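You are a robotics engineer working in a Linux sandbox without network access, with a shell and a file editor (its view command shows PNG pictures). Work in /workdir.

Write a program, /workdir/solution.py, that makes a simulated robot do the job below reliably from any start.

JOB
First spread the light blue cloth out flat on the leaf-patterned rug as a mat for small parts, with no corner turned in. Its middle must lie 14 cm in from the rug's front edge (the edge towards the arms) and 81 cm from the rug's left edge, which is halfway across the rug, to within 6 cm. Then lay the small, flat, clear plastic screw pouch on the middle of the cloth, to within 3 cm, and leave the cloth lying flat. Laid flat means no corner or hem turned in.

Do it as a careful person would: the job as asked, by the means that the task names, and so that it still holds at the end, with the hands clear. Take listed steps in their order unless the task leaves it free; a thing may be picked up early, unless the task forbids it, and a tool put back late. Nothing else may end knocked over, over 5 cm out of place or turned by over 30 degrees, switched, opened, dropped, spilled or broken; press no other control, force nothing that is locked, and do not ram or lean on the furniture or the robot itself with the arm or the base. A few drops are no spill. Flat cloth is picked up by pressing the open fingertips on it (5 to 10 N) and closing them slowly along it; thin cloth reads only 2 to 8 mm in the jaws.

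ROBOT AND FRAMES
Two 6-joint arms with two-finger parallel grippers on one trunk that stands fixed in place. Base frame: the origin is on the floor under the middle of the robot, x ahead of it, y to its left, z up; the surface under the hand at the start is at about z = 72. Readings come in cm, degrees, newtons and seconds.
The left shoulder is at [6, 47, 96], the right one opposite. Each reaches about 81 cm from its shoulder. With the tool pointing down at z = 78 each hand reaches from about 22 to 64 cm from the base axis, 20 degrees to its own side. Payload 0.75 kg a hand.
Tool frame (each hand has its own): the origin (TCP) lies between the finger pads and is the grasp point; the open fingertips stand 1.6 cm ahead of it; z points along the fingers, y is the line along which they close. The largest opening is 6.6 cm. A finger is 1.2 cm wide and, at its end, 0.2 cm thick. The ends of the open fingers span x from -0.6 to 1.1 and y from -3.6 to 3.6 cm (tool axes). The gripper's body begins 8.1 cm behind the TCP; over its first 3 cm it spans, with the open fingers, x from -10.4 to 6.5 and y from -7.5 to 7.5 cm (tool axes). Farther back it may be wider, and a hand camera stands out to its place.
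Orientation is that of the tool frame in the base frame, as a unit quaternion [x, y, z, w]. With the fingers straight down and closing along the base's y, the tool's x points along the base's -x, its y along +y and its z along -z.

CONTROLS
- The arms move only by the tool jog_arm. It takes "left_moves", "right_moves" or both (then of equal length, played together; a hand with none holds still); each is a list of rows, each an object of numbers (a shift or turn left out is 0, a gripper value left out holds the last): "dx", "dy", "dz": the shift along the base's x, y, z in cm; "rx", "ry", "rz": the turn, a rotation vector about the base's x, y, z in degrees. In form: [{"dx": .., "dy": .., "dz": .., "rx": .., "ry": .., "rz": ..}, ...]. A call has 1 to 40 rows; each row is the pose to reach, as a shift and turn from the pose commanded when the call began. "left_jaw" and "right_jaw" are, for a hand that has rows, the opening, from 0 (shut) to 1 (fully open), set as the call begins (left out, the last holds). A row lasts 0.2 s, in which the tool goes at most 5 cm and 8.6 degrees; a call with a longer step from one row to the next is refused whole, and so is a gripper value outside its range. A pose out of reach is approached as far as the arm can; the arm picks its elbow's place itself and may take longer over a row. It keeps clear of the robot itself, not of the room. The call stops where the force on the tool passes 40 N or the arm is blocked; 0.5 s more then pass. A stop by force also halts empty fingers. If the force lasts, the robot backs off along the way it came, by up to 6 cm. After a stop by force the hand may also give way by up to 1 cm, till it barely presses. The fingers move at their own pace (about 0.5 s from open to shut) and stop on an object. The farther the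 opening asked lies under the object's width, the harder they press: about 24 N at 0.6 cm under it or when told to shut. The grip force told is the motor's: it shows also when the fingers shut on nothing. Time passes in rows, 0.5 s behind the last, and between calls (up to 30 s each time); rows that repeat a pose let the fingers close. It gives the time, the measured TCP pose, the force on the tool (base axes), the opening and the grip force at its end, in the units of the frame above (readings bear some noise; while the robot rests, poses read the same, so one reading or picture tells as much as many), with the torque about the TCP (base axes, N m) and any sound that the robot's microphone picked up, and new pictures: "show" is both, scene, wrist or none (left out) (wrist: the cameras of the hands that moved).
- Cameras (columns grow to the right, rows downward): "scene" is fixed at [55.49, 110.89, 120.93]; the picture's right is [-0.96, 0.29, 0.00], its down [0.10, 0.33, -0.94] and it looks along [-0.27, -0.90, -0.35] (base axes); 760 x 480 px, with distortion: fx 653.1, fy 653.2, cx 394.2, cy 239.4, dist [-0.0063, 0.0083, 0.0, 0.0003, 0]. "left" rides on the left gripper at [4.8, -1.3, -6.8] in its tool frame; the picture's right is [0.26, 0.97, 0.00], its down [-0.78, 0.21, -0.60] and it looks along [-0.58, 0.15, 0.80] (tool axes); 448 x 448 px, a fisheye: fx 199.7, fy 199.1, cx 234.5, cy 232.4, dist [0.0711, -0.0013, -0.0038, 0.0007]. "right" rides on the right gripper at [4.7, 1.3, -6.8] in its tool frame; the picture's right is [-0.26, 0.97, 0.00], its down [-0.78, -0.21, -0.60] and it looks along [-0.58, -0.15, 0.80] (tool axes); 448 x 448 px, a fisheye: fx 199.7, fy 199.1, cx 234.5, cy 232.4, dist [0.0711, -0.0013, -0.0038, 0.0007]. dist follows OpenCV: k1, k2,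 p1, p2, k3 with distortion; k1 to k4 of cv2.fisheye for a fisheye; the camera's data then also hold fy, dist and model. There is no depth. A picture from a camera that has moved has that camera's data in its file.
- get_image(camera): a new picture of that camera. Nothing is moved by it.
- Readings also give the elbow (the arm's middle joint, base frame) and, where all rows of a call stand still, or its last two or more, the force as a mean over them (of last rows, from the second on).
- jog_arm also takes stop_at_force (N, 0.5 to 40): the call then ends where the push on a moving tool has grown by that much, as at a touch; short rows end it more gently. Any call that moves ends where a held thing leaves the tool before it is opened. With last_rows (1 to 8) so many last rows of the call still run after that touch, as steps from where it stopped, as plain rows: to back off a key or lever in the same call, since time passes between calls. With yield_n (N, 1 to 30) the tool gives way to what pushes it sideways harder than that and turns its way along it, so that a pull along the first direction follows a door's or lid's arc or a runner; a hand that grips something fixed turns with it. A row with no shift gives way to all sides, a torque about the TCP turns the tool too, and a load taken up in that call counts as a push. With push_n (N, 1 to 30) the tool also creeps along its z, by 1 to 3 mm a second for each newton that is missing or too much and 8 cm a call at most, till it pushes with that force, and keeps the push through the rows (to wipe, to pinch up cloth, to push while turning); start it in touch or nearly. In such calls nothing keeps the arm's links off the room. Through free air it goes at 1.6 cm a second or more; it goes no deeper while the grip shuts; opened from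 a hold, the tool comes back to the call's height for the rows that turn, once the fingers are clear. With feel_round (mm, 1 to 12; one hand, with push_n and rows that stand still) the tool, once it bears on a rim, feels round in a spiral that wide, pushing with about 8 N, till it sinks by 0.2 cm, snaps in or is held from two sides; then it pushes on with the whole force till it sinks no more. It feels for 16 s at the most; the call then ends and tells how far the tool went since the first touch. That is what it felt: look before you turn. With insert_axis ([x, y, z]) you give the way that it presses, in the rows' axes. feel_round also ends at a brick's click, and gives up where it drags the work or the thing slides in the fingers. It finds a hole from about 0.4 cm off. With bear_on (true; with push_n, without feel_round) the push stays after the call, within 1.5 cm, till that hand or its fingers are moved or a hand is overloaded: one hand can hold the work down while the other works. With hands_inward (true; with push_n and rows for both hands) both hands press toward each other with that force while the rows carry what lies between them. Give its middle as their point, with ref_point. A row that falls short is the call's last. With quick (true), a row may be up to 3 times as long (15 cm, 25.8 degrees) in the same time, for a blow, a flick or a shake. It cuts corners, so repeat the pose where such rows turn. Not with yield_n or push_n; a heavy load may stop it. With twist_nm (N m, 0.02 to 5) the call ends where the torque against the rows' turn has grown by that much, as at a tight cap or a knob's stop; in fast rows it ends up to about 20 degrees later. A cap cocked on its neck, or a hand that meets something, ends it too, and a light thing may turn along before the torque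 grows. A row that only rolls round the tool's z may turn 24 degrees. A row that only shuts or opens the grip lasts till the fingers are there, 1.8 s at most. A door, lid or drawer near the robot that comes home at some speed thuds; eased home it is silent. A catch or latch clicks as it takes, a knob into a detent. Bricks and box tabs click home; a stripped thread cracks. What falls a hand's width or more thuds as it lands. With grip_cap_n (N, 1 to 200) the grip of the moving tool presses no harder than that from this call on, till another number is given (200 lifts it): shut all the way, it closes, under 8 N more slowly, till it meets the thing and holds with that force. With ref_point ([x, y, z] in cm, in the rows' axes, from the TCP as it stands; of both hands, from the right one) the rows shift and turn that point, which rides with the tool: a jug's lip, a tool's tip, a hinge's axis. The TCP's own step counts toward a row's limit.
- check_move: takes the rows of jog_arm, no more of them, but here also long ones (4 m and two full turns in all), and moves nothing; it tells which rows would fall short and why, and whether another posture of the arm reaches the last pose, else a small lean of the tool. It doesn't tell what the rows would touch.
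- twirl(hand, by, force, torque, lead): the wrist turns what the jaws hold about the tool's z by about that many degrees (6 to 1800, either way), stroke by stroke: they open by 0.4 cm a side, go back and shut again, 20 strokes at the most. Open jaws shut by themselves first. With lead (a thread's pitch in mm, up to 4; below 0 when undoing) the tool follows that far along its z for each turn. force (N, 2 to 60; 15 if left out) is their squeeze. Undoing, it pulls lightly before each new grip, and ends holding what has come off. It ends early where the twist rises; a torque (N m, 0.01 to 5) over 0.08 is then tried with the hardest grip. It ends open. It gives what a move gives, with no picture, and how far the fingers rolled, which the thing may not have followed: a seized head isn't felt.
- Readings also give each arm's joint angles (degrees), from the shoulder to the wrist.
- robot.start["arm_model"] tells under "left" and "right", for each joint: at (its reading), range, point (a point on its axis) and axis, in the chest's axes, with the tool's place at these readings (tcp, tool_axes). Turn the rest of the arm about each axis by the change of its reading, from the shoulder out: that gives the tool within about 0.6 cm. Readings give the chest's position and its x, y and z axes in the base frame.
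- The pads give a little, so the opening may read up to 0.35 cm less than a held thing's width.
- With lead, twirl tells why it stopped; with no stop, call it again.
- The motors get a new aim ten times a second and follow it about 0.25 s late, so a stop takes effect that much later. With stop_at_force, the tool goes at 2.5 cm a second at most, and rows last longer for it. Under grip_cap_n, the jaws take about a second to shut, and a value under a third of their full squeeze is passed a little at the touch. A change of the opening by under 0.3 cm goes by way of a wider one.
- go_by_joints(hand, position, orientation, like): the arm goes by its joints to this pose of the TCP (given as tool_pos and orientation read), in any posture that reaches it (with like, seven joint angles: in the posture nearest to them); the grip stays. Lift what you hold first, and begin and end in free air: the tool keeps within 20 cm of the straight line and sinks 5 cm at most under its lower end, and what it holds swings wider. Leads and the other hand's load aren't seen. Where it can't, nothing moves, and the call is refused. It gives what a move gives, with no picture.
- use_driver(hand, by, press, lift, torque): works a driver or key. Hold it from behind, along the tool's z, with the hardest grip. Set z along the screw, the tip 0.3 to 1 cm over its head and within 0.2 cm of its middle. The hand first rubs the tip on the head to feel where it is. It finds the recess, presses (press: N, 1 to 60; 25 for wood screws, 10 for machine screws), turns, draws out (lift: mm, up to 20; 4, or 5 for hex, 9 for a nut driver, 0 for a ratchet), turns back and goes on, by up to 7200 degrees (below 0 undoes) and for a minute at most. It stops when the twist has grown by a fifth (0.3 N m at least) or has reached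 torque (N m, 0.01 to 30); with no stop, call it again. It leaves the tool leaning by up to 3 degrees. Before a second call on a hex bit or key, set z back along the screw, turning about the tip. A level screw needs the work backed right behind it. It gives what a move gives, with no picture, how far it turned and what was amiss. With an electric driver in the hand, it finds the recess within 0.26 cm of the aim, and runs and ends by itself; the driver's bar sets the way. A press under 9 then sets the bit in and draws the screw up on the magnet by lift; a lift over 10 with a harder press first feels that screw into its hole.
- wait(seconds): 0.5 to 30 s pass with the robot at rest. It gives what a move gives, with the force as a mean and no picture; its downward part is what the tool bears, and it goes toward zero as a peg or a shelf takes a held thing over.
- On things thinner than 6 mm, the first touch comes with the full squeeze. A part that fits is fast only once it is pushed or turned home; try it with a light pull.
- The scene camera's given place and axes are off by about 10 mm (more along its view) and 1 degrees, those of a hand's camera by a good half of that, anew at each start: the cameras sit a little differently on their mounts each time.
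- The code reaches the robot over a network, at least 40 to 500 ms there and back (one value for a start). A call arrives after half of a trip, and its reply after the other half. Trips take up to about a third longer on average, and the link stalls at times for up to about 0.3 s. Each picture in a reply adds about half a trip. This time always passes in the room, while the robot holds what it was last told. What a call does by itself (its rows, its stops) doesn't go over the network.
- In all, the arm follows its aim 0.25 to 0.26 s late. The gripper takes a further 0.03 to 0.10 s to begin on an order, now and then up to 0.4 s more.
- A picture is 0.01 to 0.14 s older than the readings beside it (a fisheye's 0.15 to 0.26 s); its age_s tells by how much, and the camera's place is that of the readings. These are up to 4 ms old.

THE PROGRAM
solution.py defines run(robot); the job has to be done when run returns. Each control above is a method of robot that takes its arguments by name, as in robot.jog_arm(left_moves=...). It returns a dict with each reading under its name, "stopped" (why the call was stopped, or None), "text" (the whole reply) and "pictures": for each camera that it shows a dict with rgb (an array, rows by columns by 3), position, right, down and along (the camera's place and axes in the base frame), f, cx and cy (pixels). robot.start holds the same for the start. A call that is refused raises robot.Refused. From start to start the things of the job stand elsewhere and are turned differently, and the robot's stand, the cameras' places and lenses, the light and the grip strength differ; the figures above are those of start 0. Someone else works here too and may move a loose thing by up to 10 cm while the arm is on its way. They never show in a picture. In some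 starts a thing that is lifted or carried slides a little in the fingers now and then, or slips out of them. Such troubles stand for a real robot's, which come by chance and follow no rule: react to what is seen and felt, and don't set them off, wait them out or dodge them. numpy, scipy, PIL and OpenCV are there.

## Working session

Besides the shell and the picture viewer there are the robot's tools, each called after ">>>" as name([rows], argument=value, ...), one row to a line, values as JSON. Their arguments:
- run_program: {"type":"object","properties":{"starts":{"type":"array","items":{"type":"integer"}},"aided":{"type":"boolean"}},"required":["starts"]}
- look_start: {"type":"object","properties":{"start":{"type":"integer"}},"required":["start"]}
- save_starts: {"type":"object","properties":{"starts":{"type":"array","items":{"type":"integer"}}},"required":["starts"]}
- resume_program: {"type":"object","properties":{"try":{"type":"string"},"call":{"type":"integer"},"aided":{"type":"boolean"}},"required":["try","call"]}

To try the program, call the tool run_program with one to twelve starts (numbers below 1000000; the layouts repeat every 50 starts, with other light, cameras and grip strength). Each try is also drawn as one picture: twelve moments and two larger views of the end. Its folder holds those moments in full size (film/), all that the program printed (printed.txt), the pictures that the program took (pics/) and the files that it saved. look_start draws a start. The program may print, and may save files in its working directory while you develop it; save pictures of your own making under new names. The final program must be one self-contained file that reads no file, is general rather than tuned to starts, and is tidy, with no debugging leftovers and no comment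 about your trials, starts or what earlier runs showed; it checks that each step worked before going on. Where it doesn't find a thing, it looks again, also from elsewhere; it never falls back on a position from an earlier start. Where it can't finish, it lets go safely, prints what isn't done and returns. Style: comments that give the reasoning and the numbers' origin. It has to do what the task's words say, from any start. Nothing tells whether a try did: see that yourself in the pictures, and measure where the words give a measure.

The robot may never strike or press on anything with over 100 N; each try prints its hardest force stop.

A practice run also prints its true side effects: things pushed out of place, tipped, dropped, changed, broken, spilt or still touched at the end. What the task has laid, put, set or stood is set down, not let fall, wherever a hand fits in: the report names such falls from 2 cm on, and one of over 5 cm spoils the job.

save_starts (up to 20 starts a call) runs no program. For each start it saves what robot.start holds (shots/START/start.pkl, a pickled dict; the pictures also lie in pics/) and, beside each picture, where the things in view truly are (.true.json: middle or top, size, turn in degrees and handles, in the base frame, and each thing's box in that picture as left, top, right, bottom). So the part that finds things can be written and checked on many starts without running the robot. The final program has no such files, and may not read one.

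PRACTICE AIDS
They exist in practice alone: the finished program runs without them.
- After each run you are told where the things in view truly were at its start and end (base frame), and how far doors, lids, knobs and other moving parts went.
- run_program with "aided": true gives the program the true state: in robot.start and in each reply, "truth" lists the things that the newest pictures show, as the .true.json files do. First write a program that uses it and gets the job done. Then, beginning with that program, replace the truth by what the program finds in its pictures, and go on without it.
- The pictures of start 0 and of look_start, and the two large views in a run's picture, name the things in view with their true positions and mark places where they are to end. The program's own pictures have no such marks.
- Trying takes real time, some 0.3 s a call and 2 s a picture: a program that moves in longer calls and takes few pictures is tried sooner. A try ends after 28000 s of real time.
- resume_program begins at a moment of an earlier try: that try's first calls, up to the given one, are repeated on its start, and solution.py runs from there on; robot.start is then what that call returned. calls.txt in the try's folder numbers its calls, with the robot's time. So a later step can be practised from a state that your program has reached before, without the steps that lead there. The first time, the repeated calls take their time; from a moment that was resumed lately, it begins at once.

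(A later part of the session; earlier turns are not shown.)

```bash
cd /workdir && wc -l src/*.py exp/dbg.py && cat src/a_core.py
```

```text
  382 src/a_core.py
   98 src/b_calib.py
   66 src/c_rug.py
   68 src/d_cloth.py
   49 src/e_pouch.py
  512 src/f_job.py
   49 exp/dbg.py
 1224 total
import math

import cv2
import numpy as np
from scipy.optimize import least_squares
from scipy.spatial.transform import Rotation

# Heights in cm. The task gives the bench as about 72; the calibration ties the arm to that plane.
BENCH_Z = 72.0
RUG_Z = BENCH_Z + 0.4
TIP_AHEAD = 1.6          # fingertips ahead of the TCP (task)
TIP_MIDDLE = np.array([0.25, 0.0, TIP_AHEAD])    # the ends span x from -0.6 to 1.1 (task)
TIP_HALF_WIDTH = 0.55    # a finger is 1.2 wide, a little less at its very end
FULL_OPENING = 6.6       # largest opening (task)
DOWN = np.diag([-1.0, 1.0, -1.0])
UP = np.array([0.0, 0.0, 1.0])


class Unfinished(Exception):
    """The job cannot be taken further; the text says what is missing."""


def note(*words):
    print(*words)


def turn(rotvec_deg):
    return cv2.Rodrigues(np.radians(np.asarray(rotvec_deg, float)))[0]


def rotvec(matrix):
    return np.degrees(Rotation.from_matrix(matrix).as_rotvec())


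def attitude(yaw=0.0, lean=0.0):
    """Tool axes: fingers down, tipped forward by lean about their closing line, then turned by yaw.

    Both fingertips thus stay at one height, whatever the two angles are.
    """
    return turn([0, 0, yaw]) @ turn([0, -lean, 0]) @ DOWN


def heading(deg):
    return np.stack([np.cos(np.radians(deg)), np.sin(np.radians(deg))], -1)


def bearing(vector):
    return np.degrees(np.arctan2(vector[..., 1], vector[..., 0]))


def wrap(deg, period=360.0):
    return (deg + period / 2) % period - period / 2


# ---------------------------------------------------------------- the arm's geometry

class Kinematics:
    """The arm's model, and the errors between what the motors read and where the hand is."""

    # Joint zeros (6, degrees), shoulder and elbow sag with reach (2, degrees), shift of the whole
    # arm (3, cm), turn (3, degrees) and shift (3, cm) of the camera on its mount. The spreads
    # follow the task's figures: several degrees in the wrist, about half a cm at the camera.
    SPREAD = np.array([3, 1, 1, 6, 2, 4, 2, 2, 1, 1, 1.5, 0.6, 0.6, 0.6, 0.5, 0.5, 0.5], float)

    def __init__(self, start, side):
        model = start['arm_model'][side]
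        self.used = [j for j, axis in enumerate(model['axis']) if np.any(axis)]
        chest, axes = np.array(start['chest position']), np.array(start['chest axes']).T
        self.at = np.array(model['at'])[self.used]
        self.limits = np.array(model['range'])[self.used]
        self.points = chest + np.array(model['point'])[self.used] @ axes.T
        self.axes = np.array(model['axis'])[self.used] @ axes.T
        self.tcp = chest + axes @ model['tcp']
        self.tool = Rotation.from_matrix(axes @ np.array(model['tool_axes']).T).as_matrix()
        self.shoulder = self.points[1]
        self.errors = np.zeros(len(self.SPREAD))

    def forward(self, joints):
        place, axes = self.tcp, self.tool
        for j in reversed(range(len(joints))):
            spin = turn(self.axes[j] * (joints[j] - self.at[j]))
            place, axes = self.points[j] + spin @ (place - self.points[j]), spin @ axes
        return place, axes

    def true_forward(self, joints, errors=None):
        errors = self.errors if errors is None else errors
        stretch = np.linalg.norm((self.forward(joints)[0] - self.shoulder)[:2]) / 45 - 1
        real = joints + errors[:6]
        real[1:3] += errors[6:8] * stretch
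        place, axes = self.forward(real)
        return place + errors[8:11], axes

    def correction(self, joints, errors=None):
        """Turn and shift that take anything read on the hand to where it truly is."""
        (read, read_axes), (true, true_axes) = self.forward(joints), self.true_forward(joints, errors)
        spin = true_axes @ read_axes.T
        return spin, true - spin @ read

    def solve(self, place, axes, seed):
        """Joint readings at which the hand truly has this pose, and by how much they miss it."""
        def miss(joints):
            got, got_axes = self.true_forward(joints)
            return np.r_[got - place, 0.3 * rotvec(got_axes @ axes.T)]
        low, high = self.limits.T
        fit = least_squares(miss, np.clip(seed, low + 0.5, high - 0.5), bounds=(low, high), xtol=1e-5, max_nfev=30)
        return fit.x, float(np.linalg.norm(fit.fun))


# ---------------------------------------------------------------- pictures

class Sheet:
    """A patch of a level plane seen from above: rows run along x, columns along y."""

    def __init__(self, low, high, z, cell):
        self.low, self.z, self.cell = np.array(low, float), z, cell
        x, y = np.meshgrid(np.arange(low[0], high[0], cell), np.arange(low[1], high[1], cell), indexing='ij')
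        self.points = np.stack([x, y, np.full_like(x, z)], -1)

    def place(self, column_row):
        return self.low + np.asarray(column_row, float)[..., ::-1] * self.cell

    def pixel(self, xy):
        return ((np.asarray(xy, float) - self.low) / self.cell)[..., ::-1]


class View:
    """One picture of the hand's fisheye camera, with the arm's state when it was taken."""

    def __init__(self, picture, joints, opening, arm):
        self.picture, self.joints, self.opening, self.arm = picture, joints, opening, arm
        self.rgb = np.asarray(picture['rgb'])
        self.read_place = np.array(picture['position'], float)
        self.read_axes = np.array([picture['right'], picture['down'], picture['along']], float).T
        self.focal = np.array([picture['f'], picture['fy']])
        self.middle = np.array([picture['cx'], picture['cy']])
        self.update()

    def pose(self, errors):
        spin, shift = self.arm.model.correction(self.joints, errors)
        place = self.read_place + self.read_axes @ errors[14:17]
        return spin @ place + shift, spin @ self.read_axes @ turn(errors[11:14])

    def update(self):
        self.place, self.axes = self.pose(self.arm.model.errors)
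        self.clear = self._clear_pixels()

    def _stretch(self, angle):
        return np.polyval(np.r_[self.picture['dist'][::-1], 1.0], angle * angle)

    def lens(self, local):
        """Pixels of points given in the camera's own axes."""
        side = np.hypot(local[..., 0], local[..., 1])
        angle = np.minimum(np.arctan2(side, local[..., 2]), 1.6)
        scale = angle * self._stretch(angle) / np.maximum(side, 1e-9)
        return self.middle + self.focal * local[..., :2] * scale[..., None]

    def project(self, points):
        return self.lens((np.asarray(points, float) - self.place) @ self.axes)

    def rays(self, pixels):
        """Unit directions, in the camera's own axes, of these pixels."""
        flat = (np.asarray(pixels, float) - self.middle) / self.focal
        radius = np.maximum(np.linalg.norm(flat, axis=-1), 1e-9)
        angle = radius
        for _ in range(10):
            angle = radius / self._stretch(angle)
        return np.concatenate([flat * (np.sin(angle) / radius)[..., None], np.cos(angle)[..., None]], -1)

    def tool_pixels(self, points, errors=None):
        """Pixels of points given in the tool's frame."""
        errors = self.arm.model.errors if errors is None else errors
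        local = (np.asarray(points, float) - self.arm.camera_place) @ self.arm.camera_axes
        return self.lens((local - errors[14:17]) @ turn(errors[11:14]))

    def _clear_pixels(self):
        """Pixels inside the lens's circle that the fingers do not hide."""
        clear = np.zeros(self.rgb.shape[:2], np.uint8)
        cv2.circle(clear, tuple(int(v) for v in self.middle), int(1.18 * self.focal[0]), 1, -1)
        clear[[0, -1]] = clear[:, [0, -1]] = 0
        # A finger is a wedge that widens from its tip; its place is unsure till the mount is known.
        slack = 0.2 if self.arm.calibrated else 0.8
        for sign in (-1, 1):
            for z in np.arange(TIP_AHEAD + slack, -6.5, -0.2):
                back = max(TIP_AHEAD - z, 0)
                wide = TIP_HALF_WIDTH + 0.2 * back + slack
                inner, outer = self.opening / 2 - slack, self.opening / 2 + 0.2 + 0.62 * back + slack
                rim = [(TIP_MIDDLE[0] + x, sign * y, z) for x in (-wide, 0, wide) for y in np.linspace(inner, outer, 4)]
                cv2.fillConvexPoly(clear, cv2.convexHull(self.tool_pixels(rim).astype(np.int32)), 0)
        return clear

    def sample(self, points):
        """Colours at these points of the room (a 2-D array of them), and which are in sight."""
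        pixels = self.project(points).astype(np.float32)
        colours = cv2.remap(self.rgb.astype(np.float32), pixels, None, cv2.INTER_LINEAR)
        return colours, cv2.remap(self.clear, pixels, None, cv2.INTER_NEAREST) > 0


# ---------------------------------------------------------------- moving

class Arm:
    """One arm, moved and read in true base coordinates."""

    def __init__(self, robot, side):
        self.robot, self.side, self.reply = robot, side, robot.start
        self.model = Kinematics(robot.start, side)
        self.calibrated = False
        self.aim = self.read_pose()
        picture, (place, axes) = robot.start['pictures'][side], self.aim
        self.camera_place = (np.array(picture['position']) - place) @ axes
        self.camera_axes = axes.T @ np.array([picture['right'], picture['down'], picture['along']]).T

    def reading(self, name):
        return self.reply[f'{self.side}_{name}']

    def joints(self):
        return np.array(self.reading('joint angles'), float)[self.model.used]

    def opening(self):
        return self.reading('width')

    def read_pose(self):
        return np.array(self.reading('tool_pos'), float), Rotation.from_quat(self.reading('orientation')).as_matrix()

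    def tips(self):
        """True place of the point midway between the fingertips, and the tool's true axes."""
        spin, shift = self.model.correction(self.joints())
        place, axes = self.read_pose()
        return spin @ (place + axes @ TIP_MIDDLE) + shift, spin @ axes

    def look(self):
        picture = self.robot.get_image(camera=self.side)['pictures'][self.side]
        return View(picture, self.joints(), self.opening(), self)

    def reaches(self, tips, axes, margin=1.0):
        """Whether the arm gets there with margin cm to spare, for the model's error and the sag."""
        away = np.asarray(tips, float) - self.model.shoulder
        place = tips + margin * away / np.linalg.norm(away) - axes @ TIP_MIDDLE
        return self.model.solve(place, axes, self.joints())[1] < 0.05

    def farthest(self, askew, lean, z):
        """How far from the shoulder the fingertips get at height z, the hand turned askew to the arm."""
        near, far = 35.0, 85.0
        for _ in range(8):
            out = (near + far) / 2
            tips = np.r_[self.model.shoulder[:2] + [out, 0], z]
            near, far = (out, far) if self.reaches(tips, attitude(askew, lean), 0.8) else (near, out)
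        return near

    def order(self, tips, axes):
        """The pose to command so that the fingertips truly come to this one."""
        joints, _ = self.model.solve(tips - axes @ TIP_MIDDLE, axes, self.joints())
        spin, shift = self.model.correction(joints)
        return spin.T @ (tips - axes @ TIP_MIDDLE - shift), spin.T @ axes

    def play(self, poses, **options):
        """Command these poses, a row each. Returns why the arm stopped early, or None.

        Rows count from the last command, which no reading tells, so it is kept in self.aim.
        """
        if 'jaw' in options:
            options[f'{self.side}_jaw'] = float(np.clip(options.pop('jaw') / FULL_OPENING, 0, 1))
        for first in range(0, len(poses), 40):
            part = poses[first:first + 40]
            rows = [dict(zip(('dx', 'dy', 'dz', 'rx', 'ry', 'rz'),
                             map(float, np.r_[place - self.aim[0], rotvec(axes @ self.aim[1].T)])))
                    for place, axes in part]
            self.reply = self.robot.jog_arm(**{f'{self.side}_moves': rows}, **options)
            if self.reply['stopped']:
                self.aim = self.read_pose()
                return self.reply['stopped']
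            if 'as far as' in self.reply['text']:
                self.regain_aim()
                return 'out of reach'
            self.aim = part[-1]
        return None

    def regain_aim(self):
        """After a row fell short the command is unknown; an absolute one makes it known again."""
        self.aim = self.read_pose()
        try:
            self.reply = self.robot.go_by_joints(
                hand=self.side, position=list(self.reading('tool_pos')),
                orientation=list(self.reading('orientation')), like=list(self.reading('joint angles')))
        except self.robot.Refused:
            pass    # the reading is then the best guess, good to the joints' friction

    def glide(self, goals, step=3.0, rest=1, **options):
        """Command these poses with straight lines between them, step cm a row, then rest rows."""
        poses, (place, axes) = [], self.aim
        for goal, goal_axes in goals:
            swing = rotvec(goal_axes @ axes.T)
            count = max(1, math.ceil(np.linalg.norm(goal - place) / step),
                        math.ceil(np.linalg.norm(swing) / min(8.0, 4 * step)))
            poses += [(place + (goal - place) * k / count, turn(swing * k / count) @ axes)
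                      for k in range(1, count + 1)]
            place, axes = goal, goal_axes
        return self.play(poses + poses[-1:] * rest, **options)

    def follow(self, path, **options):
        """Take the fingertips through these true poses."""
        return self.glide([self.order(np.asarray(tips, float), axes) for tips, axes in path], **options)

    def go(self, tips, axes, **options):
        return self.follow([(tips, axes)], **options)

    def nudge(self, shift, step=0.5, **options):
        return self.glide([(self.aim[0] + shift, self.aim[1])], step=step, **options)

    def sweep(self, shifts):
        """Shift the fingertips on the level by each of these, with the push that they have now."""
        tips, axes = self.tips()
        lag = self.aim[0] - self.order(tips, axes)[0]
        return self.glide([(self.order(tips + np.r_[shift, 0], axes)[0] + lag, self.aim[1]) for shift in shifts],
                          step=0.4)

    def centre(self, xy, within):
        """Work off what the joints' friction has left of the way to this place, at one height."""
        for _ in range(4):
            miss = xy - self.tips()[0][:2]
            if np.linalg.norm(miss) < within or self.nudge(np.r_[miss, 0]):
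                break

    def give(self):
        """cm by which the soft joints give per newton: 0.014 at 21 cm from the shoulder, 0.15 at 69."""
        return (np.linalg.norm((self.aim[0] - self.model.shoulder)[:2]) / 175) ** 2

    def sag(self, xy):
        """How far under its command the hand will hang after a level move to xy.

        While the arm stretches out the shoulder sinks and its friction holds the hand up; else
        that friction, worth some 22 N, has to be overcome by the command.
        """
        now, then = (np.linalg.norm(place - self.model.shoulder[:2]) for place in (self.tips()[0][:2], xy))
        return 0.4 if then > now + 1 else 22 * self.give()

    def press(self, force, surface):
        """Lower the fingertips on to a surface of about this height till they bear that force.

        The push shows as a rise of the force read over the friction read at first, or as a command
        that the hand no longer follows, of which friction explains up to 10 N. Returns whether
        the fingertips have met something at that height.
        """
        friction, fine = self.reading('ft_force')[2], np.clip(4 * self.give(), 0.08, 0.4)
        held_back, stops = 0.0, 0
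        for _ in range(30):
            before = self.lowest()
            step = max(fine, min((before - surface - 0.3) / 2, 0.6))
            stopped = self.nudge(-step * UP)
            held_back = 0 if stopped else max(held_back + step - (before - self.lowest()), 0)
            borne = max(self.reading('ft_force')[2] - friction, held_back / self.give() - 10)
            if self.lowest() < surface + 0.6 and (stopped or borne > force):
                return True
            # A single stop in free air can be friction alone, near full stretch.
            stops += bool(stopped)
            if stops > 1 or borne > 25 or self.lowest() < surface - 1.0:
                break
        return False

    def lowest(self):
        """Height of the fingertips' lowest corner."""
        tips, axes = self.tips()
        return tips[2] - TIP_HALF_WIDTH * abs(axes[2, 0])

    def rise(self, height):
        """Lift the fingertips by turning the shoulder alone.

        In a straight rise the light wrist moves before the shoulder has overcome its friction, and
        the fingertips scrape backwards.
        """
        hinge = turn(UP * (self.joints()[0] - self.model.at[0])) @ self.model.axes[1]
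        goal = self.tips()[0][2] + height
        for _ in range(3):
            missing, lever = goal - self.tips()[0][2], self.aim[0] - self.model.shoulder
            if missing < 0.3:
                break
            # Nothing rises till the motor has turned from pushing to pulling with some 8 N.
            missing += max(self.reading('ft_force')[2] + 8, 0) * 1.3 * self.give()
            spin = turn(hinge * math.degrees(missing / np.cross(hinge, lever)[2]))
            self.glide([(self.model.shoulder + spin @ lever, spin @ self.aim[1])], step=0.5)

    def set_jaw(self, opening, rows=2, **options):
        return self.play([self.aim] * rows, jaw=opening, **options)
```

```bash
cd /workdir && cat src/f_job.py
```

```text
# ---------------------------------------------------------------- planning a pull on the cloth

TRAIL = 12.0             # pulled by a corner, a square swings into line like a trailer this long
LEAST_SLANT = 32         # degrees between a leading hem and the rug's edge; under 20 it may catch


class Pull:
    """A pull by one corner: the fingers' places, a cm apart, and the diagonal's bearing at each."""

    def __init__(self, corner, places, diagonals, lever, cost):
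        self.corner, self.places, self.diagonals, self.lever, self.cost = corner, places, diagonals, lever, cost

    def middle(self, step):
        """Where the cloth's middle is by then."""
        return self.places[step] - self.lever * heading(self.diagonals[step])


def plan_pull(cloth, corner, inset, target, pouch, edge, allowed):
    """The pull, inset cm inside this corner, that best brings the cloth's middle to the target.

    All pulls made of a curve and then a straight line are played through, and their faults are
    weighed in cm of miss. None goes over 45 degrees off the diagonal, as that would shove a hem
    along itself and crumple it. allowed(places, diagonals) tells where the hand may be.
    """
    skews = np.arange(-42, 43, 6)
    first, second, change = (grid.ravel() for grid in np.meshgrid(skews, skews, np.arange(0, 28, 2)))
    lever = np.linalg.norm(corner - cloth.middle) - inset
    diagonals = [np.full(len(first), bearing(corner - cloth.middle))]
    places = [cloth.middle + lever * heading(diagonals[0])]
    way, effort, snag, brush, costs = 0, 0, 0, 0, []
    for done in range(55):
        way = np.where(done > change, way, diagonals[-1] + np.where(done < change, first, second))
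        skew = np.radians(way - diagonals[-1])
        places.append(places[-1] + heading(way))
        diagonals.append(diagonals[-1] + np.degrees(np.sin(skew) / TRAIL))
        middle = places[-1] - lever * heading(diagonals[-1])
        effort = effort + 0.01 + 0.05 * skew ** 2 + 100 * ~allowed(places[-1], diagonals[-1])
        # A leading hem that meets the rug's edge broadside is rolled under by that step; one that
        # meets it aslant rides up bit by bit, and its far corner with it.
        for side in (-1, 1):
            depth = edge.depth(middle + CLOTH_SIDE / math.sqrt(2) * heading(diagonals[-1] + 90 * side))
            slant = np.abs(wrap(diagonals[-1] + 135 * side - bearing(edge.left), 180))
            climbing = (depth > -3) & (depth < 0) & (heading(diagonals[-1]) @ edge.inward > 0)
            snag = np.maximum(snag, (LEAST_SLANT - slant) * climbing)
        if pouch is not None:
            off = np.abs([((pouch.middle - middle) * heading(diagonals[-1] + side)).sum(-1) for side in (-45, 45)])
            room = np.hypot(*np.maximum(off - CLOTH_SIDE / 2, 0)) - POUCH_RADIUS
            brush = np.maximum(brush, 1.0 - room)
        costs.append(np.linalg.norm(middle - target, axis=1) + effort + 0.2 * snag + 1.5 * brush)
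    steps, best = np.unravel_index(np.argmin(costs), np.shape(costs))
    return Pull(corner, np.array(places)[:steps + 2, best], np.array(diagonals)[:steps + 2, best], lever, np.min(costs))


# ---------------------------------------------------------------- the job

GOAL_INWARD, GOAL_FROM_END = 14.0, 81.0      # the cloth's middle on the rug (task)
CLOTH_WITHIN, POUCH_WITHIN = 5.0, 2.4        # the task's 6 and 3 cm, less what the pictures may be off
AIM_SHORT = 2.0          # of those 6 cm, spent on keeping the leading corner within the arm's reach
HAND_FRONT = np.array([-10.5, 0.0, -8.1])    # the gripper's body at its farthest forward (task)
FREE_DEPTH = 22.0        # the mat's own depth into the rug: beyond it things may stand or overhang
MOST_LEAN = 38           # any more and the hand's camera meets the table
PINCH_INSET = 2.4        # from a corner to the pinch, along the diagonal
PINCH_GAP = 2.2          # leaves each fingertip well inside the hem there
SLIDE_INSET = 1.4        # shut fingertips need less room, and flatten more near the corner's tip
LIFT = 4.5               # takes the leading hems over the rug's edge; twice that folds the cloth
RIPPLE, FOLD = 0.9, 1.7  # cm missing from a side: past a picture's error, and the smallest flap's


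class Job:
    def __init__(self, robot):
        self.robot, self.arm = robot, Arm(robot, 'right')
        self.shoulder = self.arm.model.shoulder[:2]
        self.edge = self.white = self.goal = self.reach = self.cloth = self.pouch = None
        self.holding = False

    # ------------------------------------------------------------ getting about

    def lean_for(self, xy, yaw, least=0):
        """The least lean with which the hand gets there and stays in free room; None if none.

        Near full stretch the joints' friction reads as almost the 40 N that stop the arm, so 5 cm
        of reach are kept in hand for as long as more lean can buy them.
        """
        tips = np.r_[xy, self.edge.height(xy) + 1]
        for lean in np.linspace(least, MOST_LEAN, 9):
            axes = attitude(yaw, lean)
            front = self.edge.depth(tips + axes @ (HAND_FRONT - TIP_MIDDLE))
            if front < FREE_DEPTH and self.arm.reaches(tips, axes, 5 if lean < MOST_LEAN else 0.5):
                return lean
        return None

    def may_go(self, xy, yaw, spare):
        """For many places at once, roughly: whether lean_for finds a lean, also spare cm deeper."""
        askew = [0, 20, 35, 50, 70, 90]
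        self.reach = self.reach or [self.arm.farthest(angle, MOST_LEAN, RUG_Z + 1) for angle in askew]
        distance = np.linalg.norm(xy - self.shoulder, axis=-1)
        limit = np.interp(np.abs(wrap(yaw - bearing(xy - self.shoulder))), askew, self.reach, right=0)
        # At the most lean the gripper's body stands 2.5 cm ahead of the fingertips.
        return (self.edge.depth(xy) + spare < FREE_DEPTH - 2.6) & (distance > 20) & (distance < limit)

    def view_from(self, xy, z, yaw=0, lean=0):
        """A picture with the fingertips there, or as near to it as the arm's reach allows."""
        xy, axes = np.array(xy, float), attitude(yaw, lean)
        for _ in range(15):
            if self.arm.reaches(np.r_[xy, z], axes, margin=2):
                break
            xy -= 2 * heading(bearing(xy - self.shoulder))
        self.arm.go(np.r_[xy, z], axes, rest=2, jaw=FULL_OPENING)
        return self.arm.look()

    def view_over(self, xy, height):
        """A picture of what lies round xy.

        The camera looks past the fingers from behind, so they have to be beyond that place, or
        lean forward where the gripper's body would stand out of the free room.
        """
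        over = max(self.edge.depth(xy) + 5 - (FREE_DEPTH + HAND_FRONT[0] - 2.5), 0)
        return self.view_from(xy + (5 - over) * self.edge.inward, RUG_Z + height, 0, min(2.5 * over, 24))

    def surface(self, xy):
        on_cloth = self.cloth is not None and self.cloth.inside(xy) > 0
        return self.edge.height(xy) + CLOTH_THICKNESS * on_cloth

    def hover(self, xy, axes, jaw):
        """Bring the fingertips 3.5 cm over xy; far into the rug from behind, under any overhang."""
        behind = xy - np.clip(self.edge.depth(xy) - 12, 0, None) * self.edge.inward
        path = [(np.r_[behind, self.surface(xy) + 8], axes), (np.r_[xy, self.surface(xy) + 3.5], axes)]
        return self.arm.follow(path, step=2, rest=2, jaw=jaw)

    def touch(self, xy, force):
        """Set the hovering fingertips down at xy. Returns whether they met the surface there."""
        arm, surface = self.arm, self.surface(xy)
        # The sideways lag changes as the arm begins to sink, so it is worked off on the way down.
        for height in (2.0, 0.7):
            arm.nudge(min(surface + height - arm.lowest(), 0) * UP)
            arm.centre(xy, 0.25 if height > 1 else 0.5)
        return arm.press(force, surface)

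    def let_go(self, opening):
        """Set what is held down where the hand is, and open slowly with a light push."""
        arm = self.arm
        arm.press(4, self.surface(arm.tips()[0][:2]))
        for part in np.linspace(arm.opening(), min(opening, FULL_OPENING), 4)[1:]:
            arm.set_jaw(part)
        self.holding = False

    def back_off(self):
        """Off the table, then back and up, clear of whatever stands or overhangs ahead."""
        arm = self.arm
        if arm.lowest() < RUG_Z + 1.5:
            arm.rise(RUG_Z + 2 - arm.lowest())
        tips, axes = arm.tips()
        xy = tips[:2] - np.clip(self.edge.depth(tips) - 8, 0, 8) * self.edge.inward
        arm.go(np.r_[xy, max(tips[2], RUG_Z + 8)], axes, step=1.5, rest=0)

    def withdraw(self):
        """End with the hand empty and well clear of the table."""
        if self.holding:
            self.let_go(self.arm.opening() + 1.5)
        if self.edge is not None:
            self.back_off()
        self.arm.go(np.r_[self.shoulder + [28, 0], BENCH_Z + 24], attitude())

    # ------------------------------------------------------------ survey

    def park_other_arm(self):
        other = Arm(self.robot, 'left')
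        other.go(other.model.shoulder + [26, -7, 9], attitude())

    def survey(self):
        """Find the rug, learn the arm's errors from its pattern, and work out the cloth's place."""
        arm, side = self.arm, self.shoulder[1]
        views = []
        for ahead, left in ((39, 15), (32, 0), (46, 0)):
            views.append(self.view_from(self.shoulder + [ahead, left], BENCH_Z + 29))
            self.edge = find_edge(views)
            if self.edge is not None:
                break
        else:
            raise Unfinished('the rug was not found')
        front = self.edge.place(side, 0)[0]
        for x, y, z, yaw, lean in ((-8, 30, 28, 80, 0), (-4, 32, 12, 0, 15), (8, 12, 9, 0, 32), (-2, 7, 12, -60, 0),
                                   (-6, -25, 26, -80, 0), (-6, -13, 14, 45, 0), (-14, -5, 22, 0, 0), (-12, 10, 7, 0, 0)):
            views.append(self.view_from((front + x, side + y), BENCH_Z + z, yaw, lean))
        tips = [(views[-1], sign, find_tip(views[-1], sign)) for sign in (-1, 1)]
        tips = [tip for tip in tips if tip[2] is not None]
        sheet = Sheet((front + 4, side - 23), (front + 28, side + 57), RUG_Z, 0.15)
        for reach in (10, 1.5):
            pairs = pattern_pairs(views, sheet, reach)
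            if len(pairs) < 3:
                raise Unfinished("the rug's pattern could not be matched")
            miss = fit_errors(arm.model, views, pairs, tips)
            arm.calibrated = True
        note('cal', len(tips), len(pairs), miss, arm.model.errors)
        for view in views:
            view.update()
        self.edge = find_edge(views) or self.edge
        self.white = bench_white(views, self.edge)
        ends = [self.rug_end(views, sign) for sign in (1, -1)]
        note('ends', ends)
        middles = [end - sign * GOAL_FROM_END for end, sign in zip(ends, (1, -1)) if end is not None]
        if not middles:
            raise Unfinished("the rug's side edges were not found")
        along = np.mean(middles) if np.ptp(middles) < 5 else middles[0]
        self.goal = self.edge.place(along, GOAL_INWARD)
        note('goal', self.goal)
        for view in reversed(views):
            self.pouch = self.pouch or find_pouch(view, view.place[:2], 35, BENCH_Z, self.white)
            cloth = find_cloth(view, BENCH_Z + CLOTH_THICKNESS)
            if self.cloth is None or cloth is not None and cloth.whole and not self.cloth.whole:
                self.cloth = cloth

    def rug_end(self, views, sign):
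        """Where the rug ends to the left (1) or right (-1), from these views or from new ones."""
        for view in sorted(views, key=lambda view: -sign * view.place[1] - view.place[2])[:2]:
            end = find_rug_end(view, self.edge, sign)
            if end is not None:
                return end
        for yaw in (85, 60):
            xy = self.edge.place(self.shoulder[1] + 30 * sign, -10)
            end = find_rug_end(self.view_from(xy, BENCH_Z + 26, sign * yaw, 28), self.edge, sign)
            if end is not None:
                return end
        return None

    # ------------------------------------------------------------ the cloth

    def see_cloth(self, guess):
        """The whole cloth, seen from above; it is looked for round the guess, then farther off."""
        for shift in ((0, 0), (0, 0), (-3, 0), (0, 14), (0, -14), (-16, 10), (-16, -14)):
            xy = guess + shift
            view = self.view_over(xy, 16)
            self.pouch = find_pouch(view, xy, 30, self.edge.height(xy), self.white) or self.pouch
            cloth = find_cloth(view, self.edge.height(xy) + CLOTH_THICKNESS)
            if cloth is not None and cloth.whole:
                note('SEEN', cloth.middle, round(cloth.area), round(cloth.shortfall, 1), cloth.bare)
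                self.cloth = cloth
                return cloth
            if cloth is not None:
                guess = cloth.middle
        raise Unfinished('the cloth was not found')

    def choose_pull(self, corners, target, pinching):
        """The best pull by one of these corners, with the hand's yaws and lean; None if none helps."""
        cloth, outward, choices = self.cloth, bearing(target - self.shoulder), []
        pouch = self.pouch if self.pouch is not None and cloth.inside(self.pouch.middle) < 0 else None
        for corner in corners:
            # Pinching fingers close across the diagonal and turn with it; up to 10 degrees of that
            # are given up for reach. Sliding ones just face away from the shoulder.
            diagonal = bearing(corner - cloth.middle)
            off = wrap(diagonal - outward, 180)
            twist = outward + off - np.clip(off, -10, 10) - diagonal

            def yaw(diagonals, twist=twist):
                return diagonals + twist if pinching else np.full_like(diagonals, outward)

            # After a pinch, the corner's tip beyond it has to be within reach too.
            inset, spare = (PINCH_INSET, 1.6) if pinching else (SLIDE_INSET, 0)
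            pull = plan_pull(cloth, corner, inset, target, pouch, self.edge,
                             lambda places, diagonals: self.may_go(places, yaw(diagonals), spare))
            choices.append((pull, yaw(pull.diagonals)))
        for pull, yaws in sorted(choices, key=lambda choice: choice[0].cost):
            gain = np.linalg.norm(cloth.middle - target) - np.linalg.norm(pull.middle(-1) - target)
            lean = self.lean_for(pull.places[0], yaws[0]) if gain > 1 and pull.cost < 100 else None
            if lean is not None:
                lean = self.lean_for(pull.places[-1], yaws[-1], lean)
            note('pull', pinching, pull.corner, round(pull.cost, 1), len(pull.places), pull.places[-1], pull.diagonals[[0, -1]], yaws[[0, -1]], lean)
            if lean is not None:
                return pull, yaws, lean
        return None

    def pinch(self, pull, axes):
        """Pinch up the pull's corner. Returns False, with the jaws still open, if it has moved."""
        arm, cloth, xy = self.arm, self.cloth, pull.places[0]
        self.hover(xy, axes, PINCH_GAP)
        close = find_cloth(arm.look(), self.surface(xy), near=xy)
        near = [] if close is None else close.outline[np.linalg.norm(close.outline - pull.corner, axis=1) < 4]
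        if not len(near):
            return False
        shift = near[np.argmax(near @ heading(pull.diagonals[0]))] - pull.corner
        note('corner shift', shift)
        if np.linalg.norm(shift) > 1.2 or not self.touch(xy + shift, 5):
            return False
        if not cloth.still_there(arm.look(), xy, self.surface(xy)):
            return False
        for part in (0.6, 0.3, 0, 0):
            arm.set_jaw(part * PINCH_GAP)
        self.holding = True
        return True

    def holds_cloth(self):
        """Whether there is blue right at the raised fingertips; the cloth is too thin to feel."""
        view = self.arm.look()
        spots = view.tool_pixels([TIP_MIDDLE + [x, y, 0.3] for x in (1.0, 1.4) for y in (-0.4, 0, 0.4)])
        blue = blueness(view.rgb[tuple(spots.round().astype(int).T[::-1])].astype(float))
        note('holds', blue)
        return np.mean(blue > CLOTH_BLUE) > 0.6

    def drag_cloth(self, target):
        """Draw the cloth on to the rug by one raised corner, so that the rest stays spread.

        Returns where its middle should be now, and where the corner was let go (None if untouched).
        """
        arm, choice = self.arm, self.choose_pull(self.cloth.corners, target, pinching=True)
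        if choice is None:
            raise Unfinished('no corner of the cloth can be drawn towards its place')
        pull, yaws, lean = choice
        if not self.pinch(pull, attitude(yaws[0], lean)):
            self.back_off()
            return self.cloth.middle, None
        # The corner sinks less than half as fast as it advances, which lays the cloth down taut.
        last, low = len(pull.places) - 1, RUG_Z + CLOTH_THICKNESS + TIP_HALF_WIDTH * math.sin(math.radians(lean))
        path = [(np.r_[xy, low + min(LIFT, 1.2 + 0.8 * k, 0.9 + 0.4 * (last - k))], attitude(yaw, lean))
                for k, (xy, yaw) in enumerate(zip(pull.places, yaws))]
        arm.rise(0.8)
        done = 0
        for mark in [*range(6, last - 3, 7), last]:
            stopped = arm.follow(path[mark:done:-2][::-1], step=0.8)
            if not self.holds_cloth():
                note('lost the cloth')
                self.holding = False
                break
            done = mark
            if stopped:
                break
        if self.holding:
            # Opening a cm wider than the pinch began spreads its fold again.
            self.let_go(PINCH_GAP + 1)
        self.back_off()
        return pull.middle(done), pull.places[done] if done else None

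    def slide(self, places, axes):
        """Press the shut fingertips on the cloth and draw them through these places.

        They grip it better than the rug does, so it follows, and lies taut behind them.
        """
        self.hover(places[0], axes, 0)
        if self.touch(places[0], 3):
            self.arm.sweep(places[:0:-2][::-1] - places[0])
        self.back_off()

    def slide_cloth(self, corners, target):
        """Slide the cloth towards the target. Returns where its middle should be, None if no way."""
        choice = self.choose_pull(corners, target, pinching=False)
        if choice is None:
            return None
        pull, yaws, lean = choice
        self.slide(pull.places, attitude(yaws[0], lean))
        return pull.middle(-1)

    def pat_corner(self, near):
        """Stroke down the low tent that a pinch leaves in its corner."""
        cloth = self.cloth
        corner = cloth.corners[np.argmin(np.linalg.norm(cloth.corners - near, axis=1))]
        places = corner - np.outer([SLIDE_INSET, SLIDE_INSET - 0.7], heading(bearing(corner - cloth.middle)))
        yaw = bearing(corner - self.shoulder)
        lean = self.lean_for(places[0], yaw)
        note('pat', places[0], lean)
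        if lean is not None:
            self.slide(places, attitude(yaw, lean))

    def smooth_cloth(self):
        """Slide the cloth away from its worst corner; returns where its middle should be.

        That draws ripples out, and a flap that lies under it stays put on the rug and unrolls;
        8 cm are twice the depth of the flap that the rug's edge can make.
        """
        cloth = self.cloth
        for worst in np.argsort(-cloth.bare):
            corner = cloth.corners[worst - 2]
            middle = self.slide_cloth([corner], cloth.middle + 8 * heading(bearing(corner - cloth.middle)))
            if middle is not None:
                return middle
        raise Unfinished('the cloth cannot be smoothed')

    def spread_cloth(self):
        """Look at the cloth and mend what is amiss, till it lies flat in its place."""
        target = self.goal - AIM_SHORT * self.edge.inward
        guess, pinched, smoothed = self.goal if self.cloth is None else self.cloth.middle, None, 0
        for _ in range(14):
            cloth = self.see_cloth(guess)
            guess, miss = cloth.middle, np.linalg.norm(cloth.middle - self.goal)
            if self.edge.depth(cloth.middle) < CLOTH_SIDE / 4:      # leading hems have yet to climb the rug
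                guess, pinched = self.drag_cloth(target)
            elif pinched is not None:
                self.pat_corner(pinched)
                pinched = None
            elif cloth.shortfall > (RIPPLE if smoothed < 2 else FOLD):
                if smoothed == 5:
                    raise Unfinished('a corner or hem of the cloth stays turned in')
                guess, smoothed = self.smooth_cloth(), smoothed + 1
            else:
                guess = self.slide_cloth(cloth.corners, target) if miss > 2 * AIM_SHORT else None
                if guess is None and miss < CLOTH_WITHIN:
                    return
                if guess is None:
                    break
        raise Unfinished('the cloth does not lie flat in its place')

    # ------------------------------------------------------------ the pouch

    def see_pouch(self, guess):
        """The pouch, seen from above; it is looked for at the guess, then all over bench and rug."""
        places = [] if guess is None else [(guess, 14), (guess - 6 * self.edge.inward, 20)]
        places += [(self.edge.place(self.shoulder[1] + left, inward), 22) for left, inward in
                   ((0, -16), (-18, -16), (18, -16), (-18, -4), (0, 6), (18, 6), (36, -14))]
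        for xy, height in places:
            pouch = find_pouch(self.view_over(xy, height), xy, 30, self.surface(xy), self.white)
            if pouch is not None:
                note('pouch', vars(pouch))
                self.pouch = pouch
                return pouch
        raise Unfinished('the pouch was not found')

    def pouch_at_fingers(self, z):
        """The pouch if it is near the fingers, which hide some of it, at height z; else None."""
        pouch = find_pouch(self.arm.look(), self.arm.tips()[0][:2], 10, z, self.white, misfit=2.5)
        note('close', pouch and vars(pouch))
        return pouch

    def holds_pouch(self):
        return POUCH_WIDTH - 1.5 < self.arm.opening() < 2 * POUCH_RADIUS - 1

    def grasp_pouch(self, lean_wanted):
        """Take the pouch across its width. Returns the hand's yaw and lean, None if it has not."""
        arm, pouch = self.arm, self.pouch
        outward, surface = bearing(pouch.middle - self.shoulder), self.surface(pouch.middle)
        # If its width lies along the arm, the hand may not reach that way round and takes its length.
        for yaw in (outward + wrap(pouch.yaw - outward, 180), outward + wrap(pouch.yaw - outward, 90)):
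            lean = self.lean_for(pouch.middle, yaw)
            if lean is not None:
                break
        else:
            raise Unfinished('the pouch is out of reach')
        # Leaning now as it will have to over the cloth, the hand keeps the pouch level; but the
        # wrist, some 25 cm up the hand, has to stay 19 cm from the shoulder to clear the trunk.
        room = (np.linalg.norm(pouch.middle - self.shoulder) - 19) / 25
        lean = max(lean, min(lean_wanted, math.degrees(math.asin(np.clip(room, 0, 1)))))
        self.hover(pouch.middle, attitude(yaw, lean), FULL_OPENING)
        close = self.pouch_at_fingers(surface)
        if close is None or np.linalg.norm(close.middle - pouch.middle) > 1.5 or abs(wrap(close.yaw - pouch.yaw, 90)) > 8:
            return None
        if not self.touch(close.middle, 3):
            return None
        close = self.pouch_at_fingers(surface)
        if close is None or np.linalg.norm(close.middle - arm.tips()[0][:2]) > 1.5:
            return None
        arm.set_jaw(0, rows=6, grip_cap_n=12)       # ample for its few grams, and gentle on the film
        arm.rise(1.3)
        self.holding = self.holds_pouch()
        return (yaw, lean) if self.holding else None

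    def carry_pouch(self, target, held, wanted):
        """Carry the pouch low over the table, turning from one yaw and lean to the other, and lay it.

        Returns where it should lie now, also if it has slipped out on the way.
        """
        arm, start = self.arm, self.arm.tips()[0][:2]
        count = max(2, math.ceil(np.linalg.norm(target - start) / 9))
        for part in np.arange(1, count + 1) / count:
            yaw, lean = np.add(held, min(1, 1.5 * part) * np.subtract(wanted, held))
            xy, dip = start + part * (target - start), POUCH_LENGTH / 2 * math.sin(math.radians(abs(lean - held[1])))
            stopped = arm.go(np.r_[xy, RUG_Z + 1.7 + dip + arm.sag(xy)], attitude(yaw, lean), step=1.2)
            self.holding = self.holds_pouch()
            if stopped or not self.holding:
                break
        else:
            # It may have slid in the fingers: it is the pouch that has to come to the target.
            close = self.pouch_at_fingers(arm.lowest())
            arm.centre(target if close is None else target - (close.middle - arm.tips()[0][:2]), 0.6)
        if self.holding:
            self.let_go(arm.opening() + 1.2)
        return arm.tips()[0][:2]

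    def lay_pouch(self):
        """Lay the pouch on the cloth's middle. Returns whether that took a grasp."""
        guess = None if self.pouch is None else self.pouch.middle
        for tries in range(8):
            pouch, target = self.see_pouch(guess), self.cloth.middle
            if np.linalg.norm(pouch.middle - target) < POUCH_WITHIN:
                return tries > 0
            yaw = bearing(target - self.shoulder)
            lean = self.lean_for(target, yaw)
            if lean is None:
                raise Unfinished("the cloth's middle is out of reach")
            held = self.grasp_pouch(lean)
            guess = pouch.middle if held is None else self.carry_pouch(target, held, (yaw, lean))
            self.back_off()
        raise Unfinished('the pouch does not lie on the middle of the cloth')


def run(robot):
    job = Job(robot)
    left = 'the cloth is not spread in its place and the pouch not laid on it'
    try:
        job.park_other_arm()
        job.survey()
        # Laying the pouch may disturb the cloth, so both are checked again till neither needs a touch.
        for _ in range(3):
            job.spread_cloth()
            left = 'the pouch may not lie on the middle of a flat cloth'
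            if not job.lay_pouch():
                break
        else:
            raise Unfinished('cloth and pouch do not stay in their places')
        print('Done: the cloth lies flat on the rug, with the pouch on its middle.')
    except (Unfinished, robot.Refused) as why:
        print(f'Not done: {left} ({why}).')
    finally:
        job.withdraw()
```

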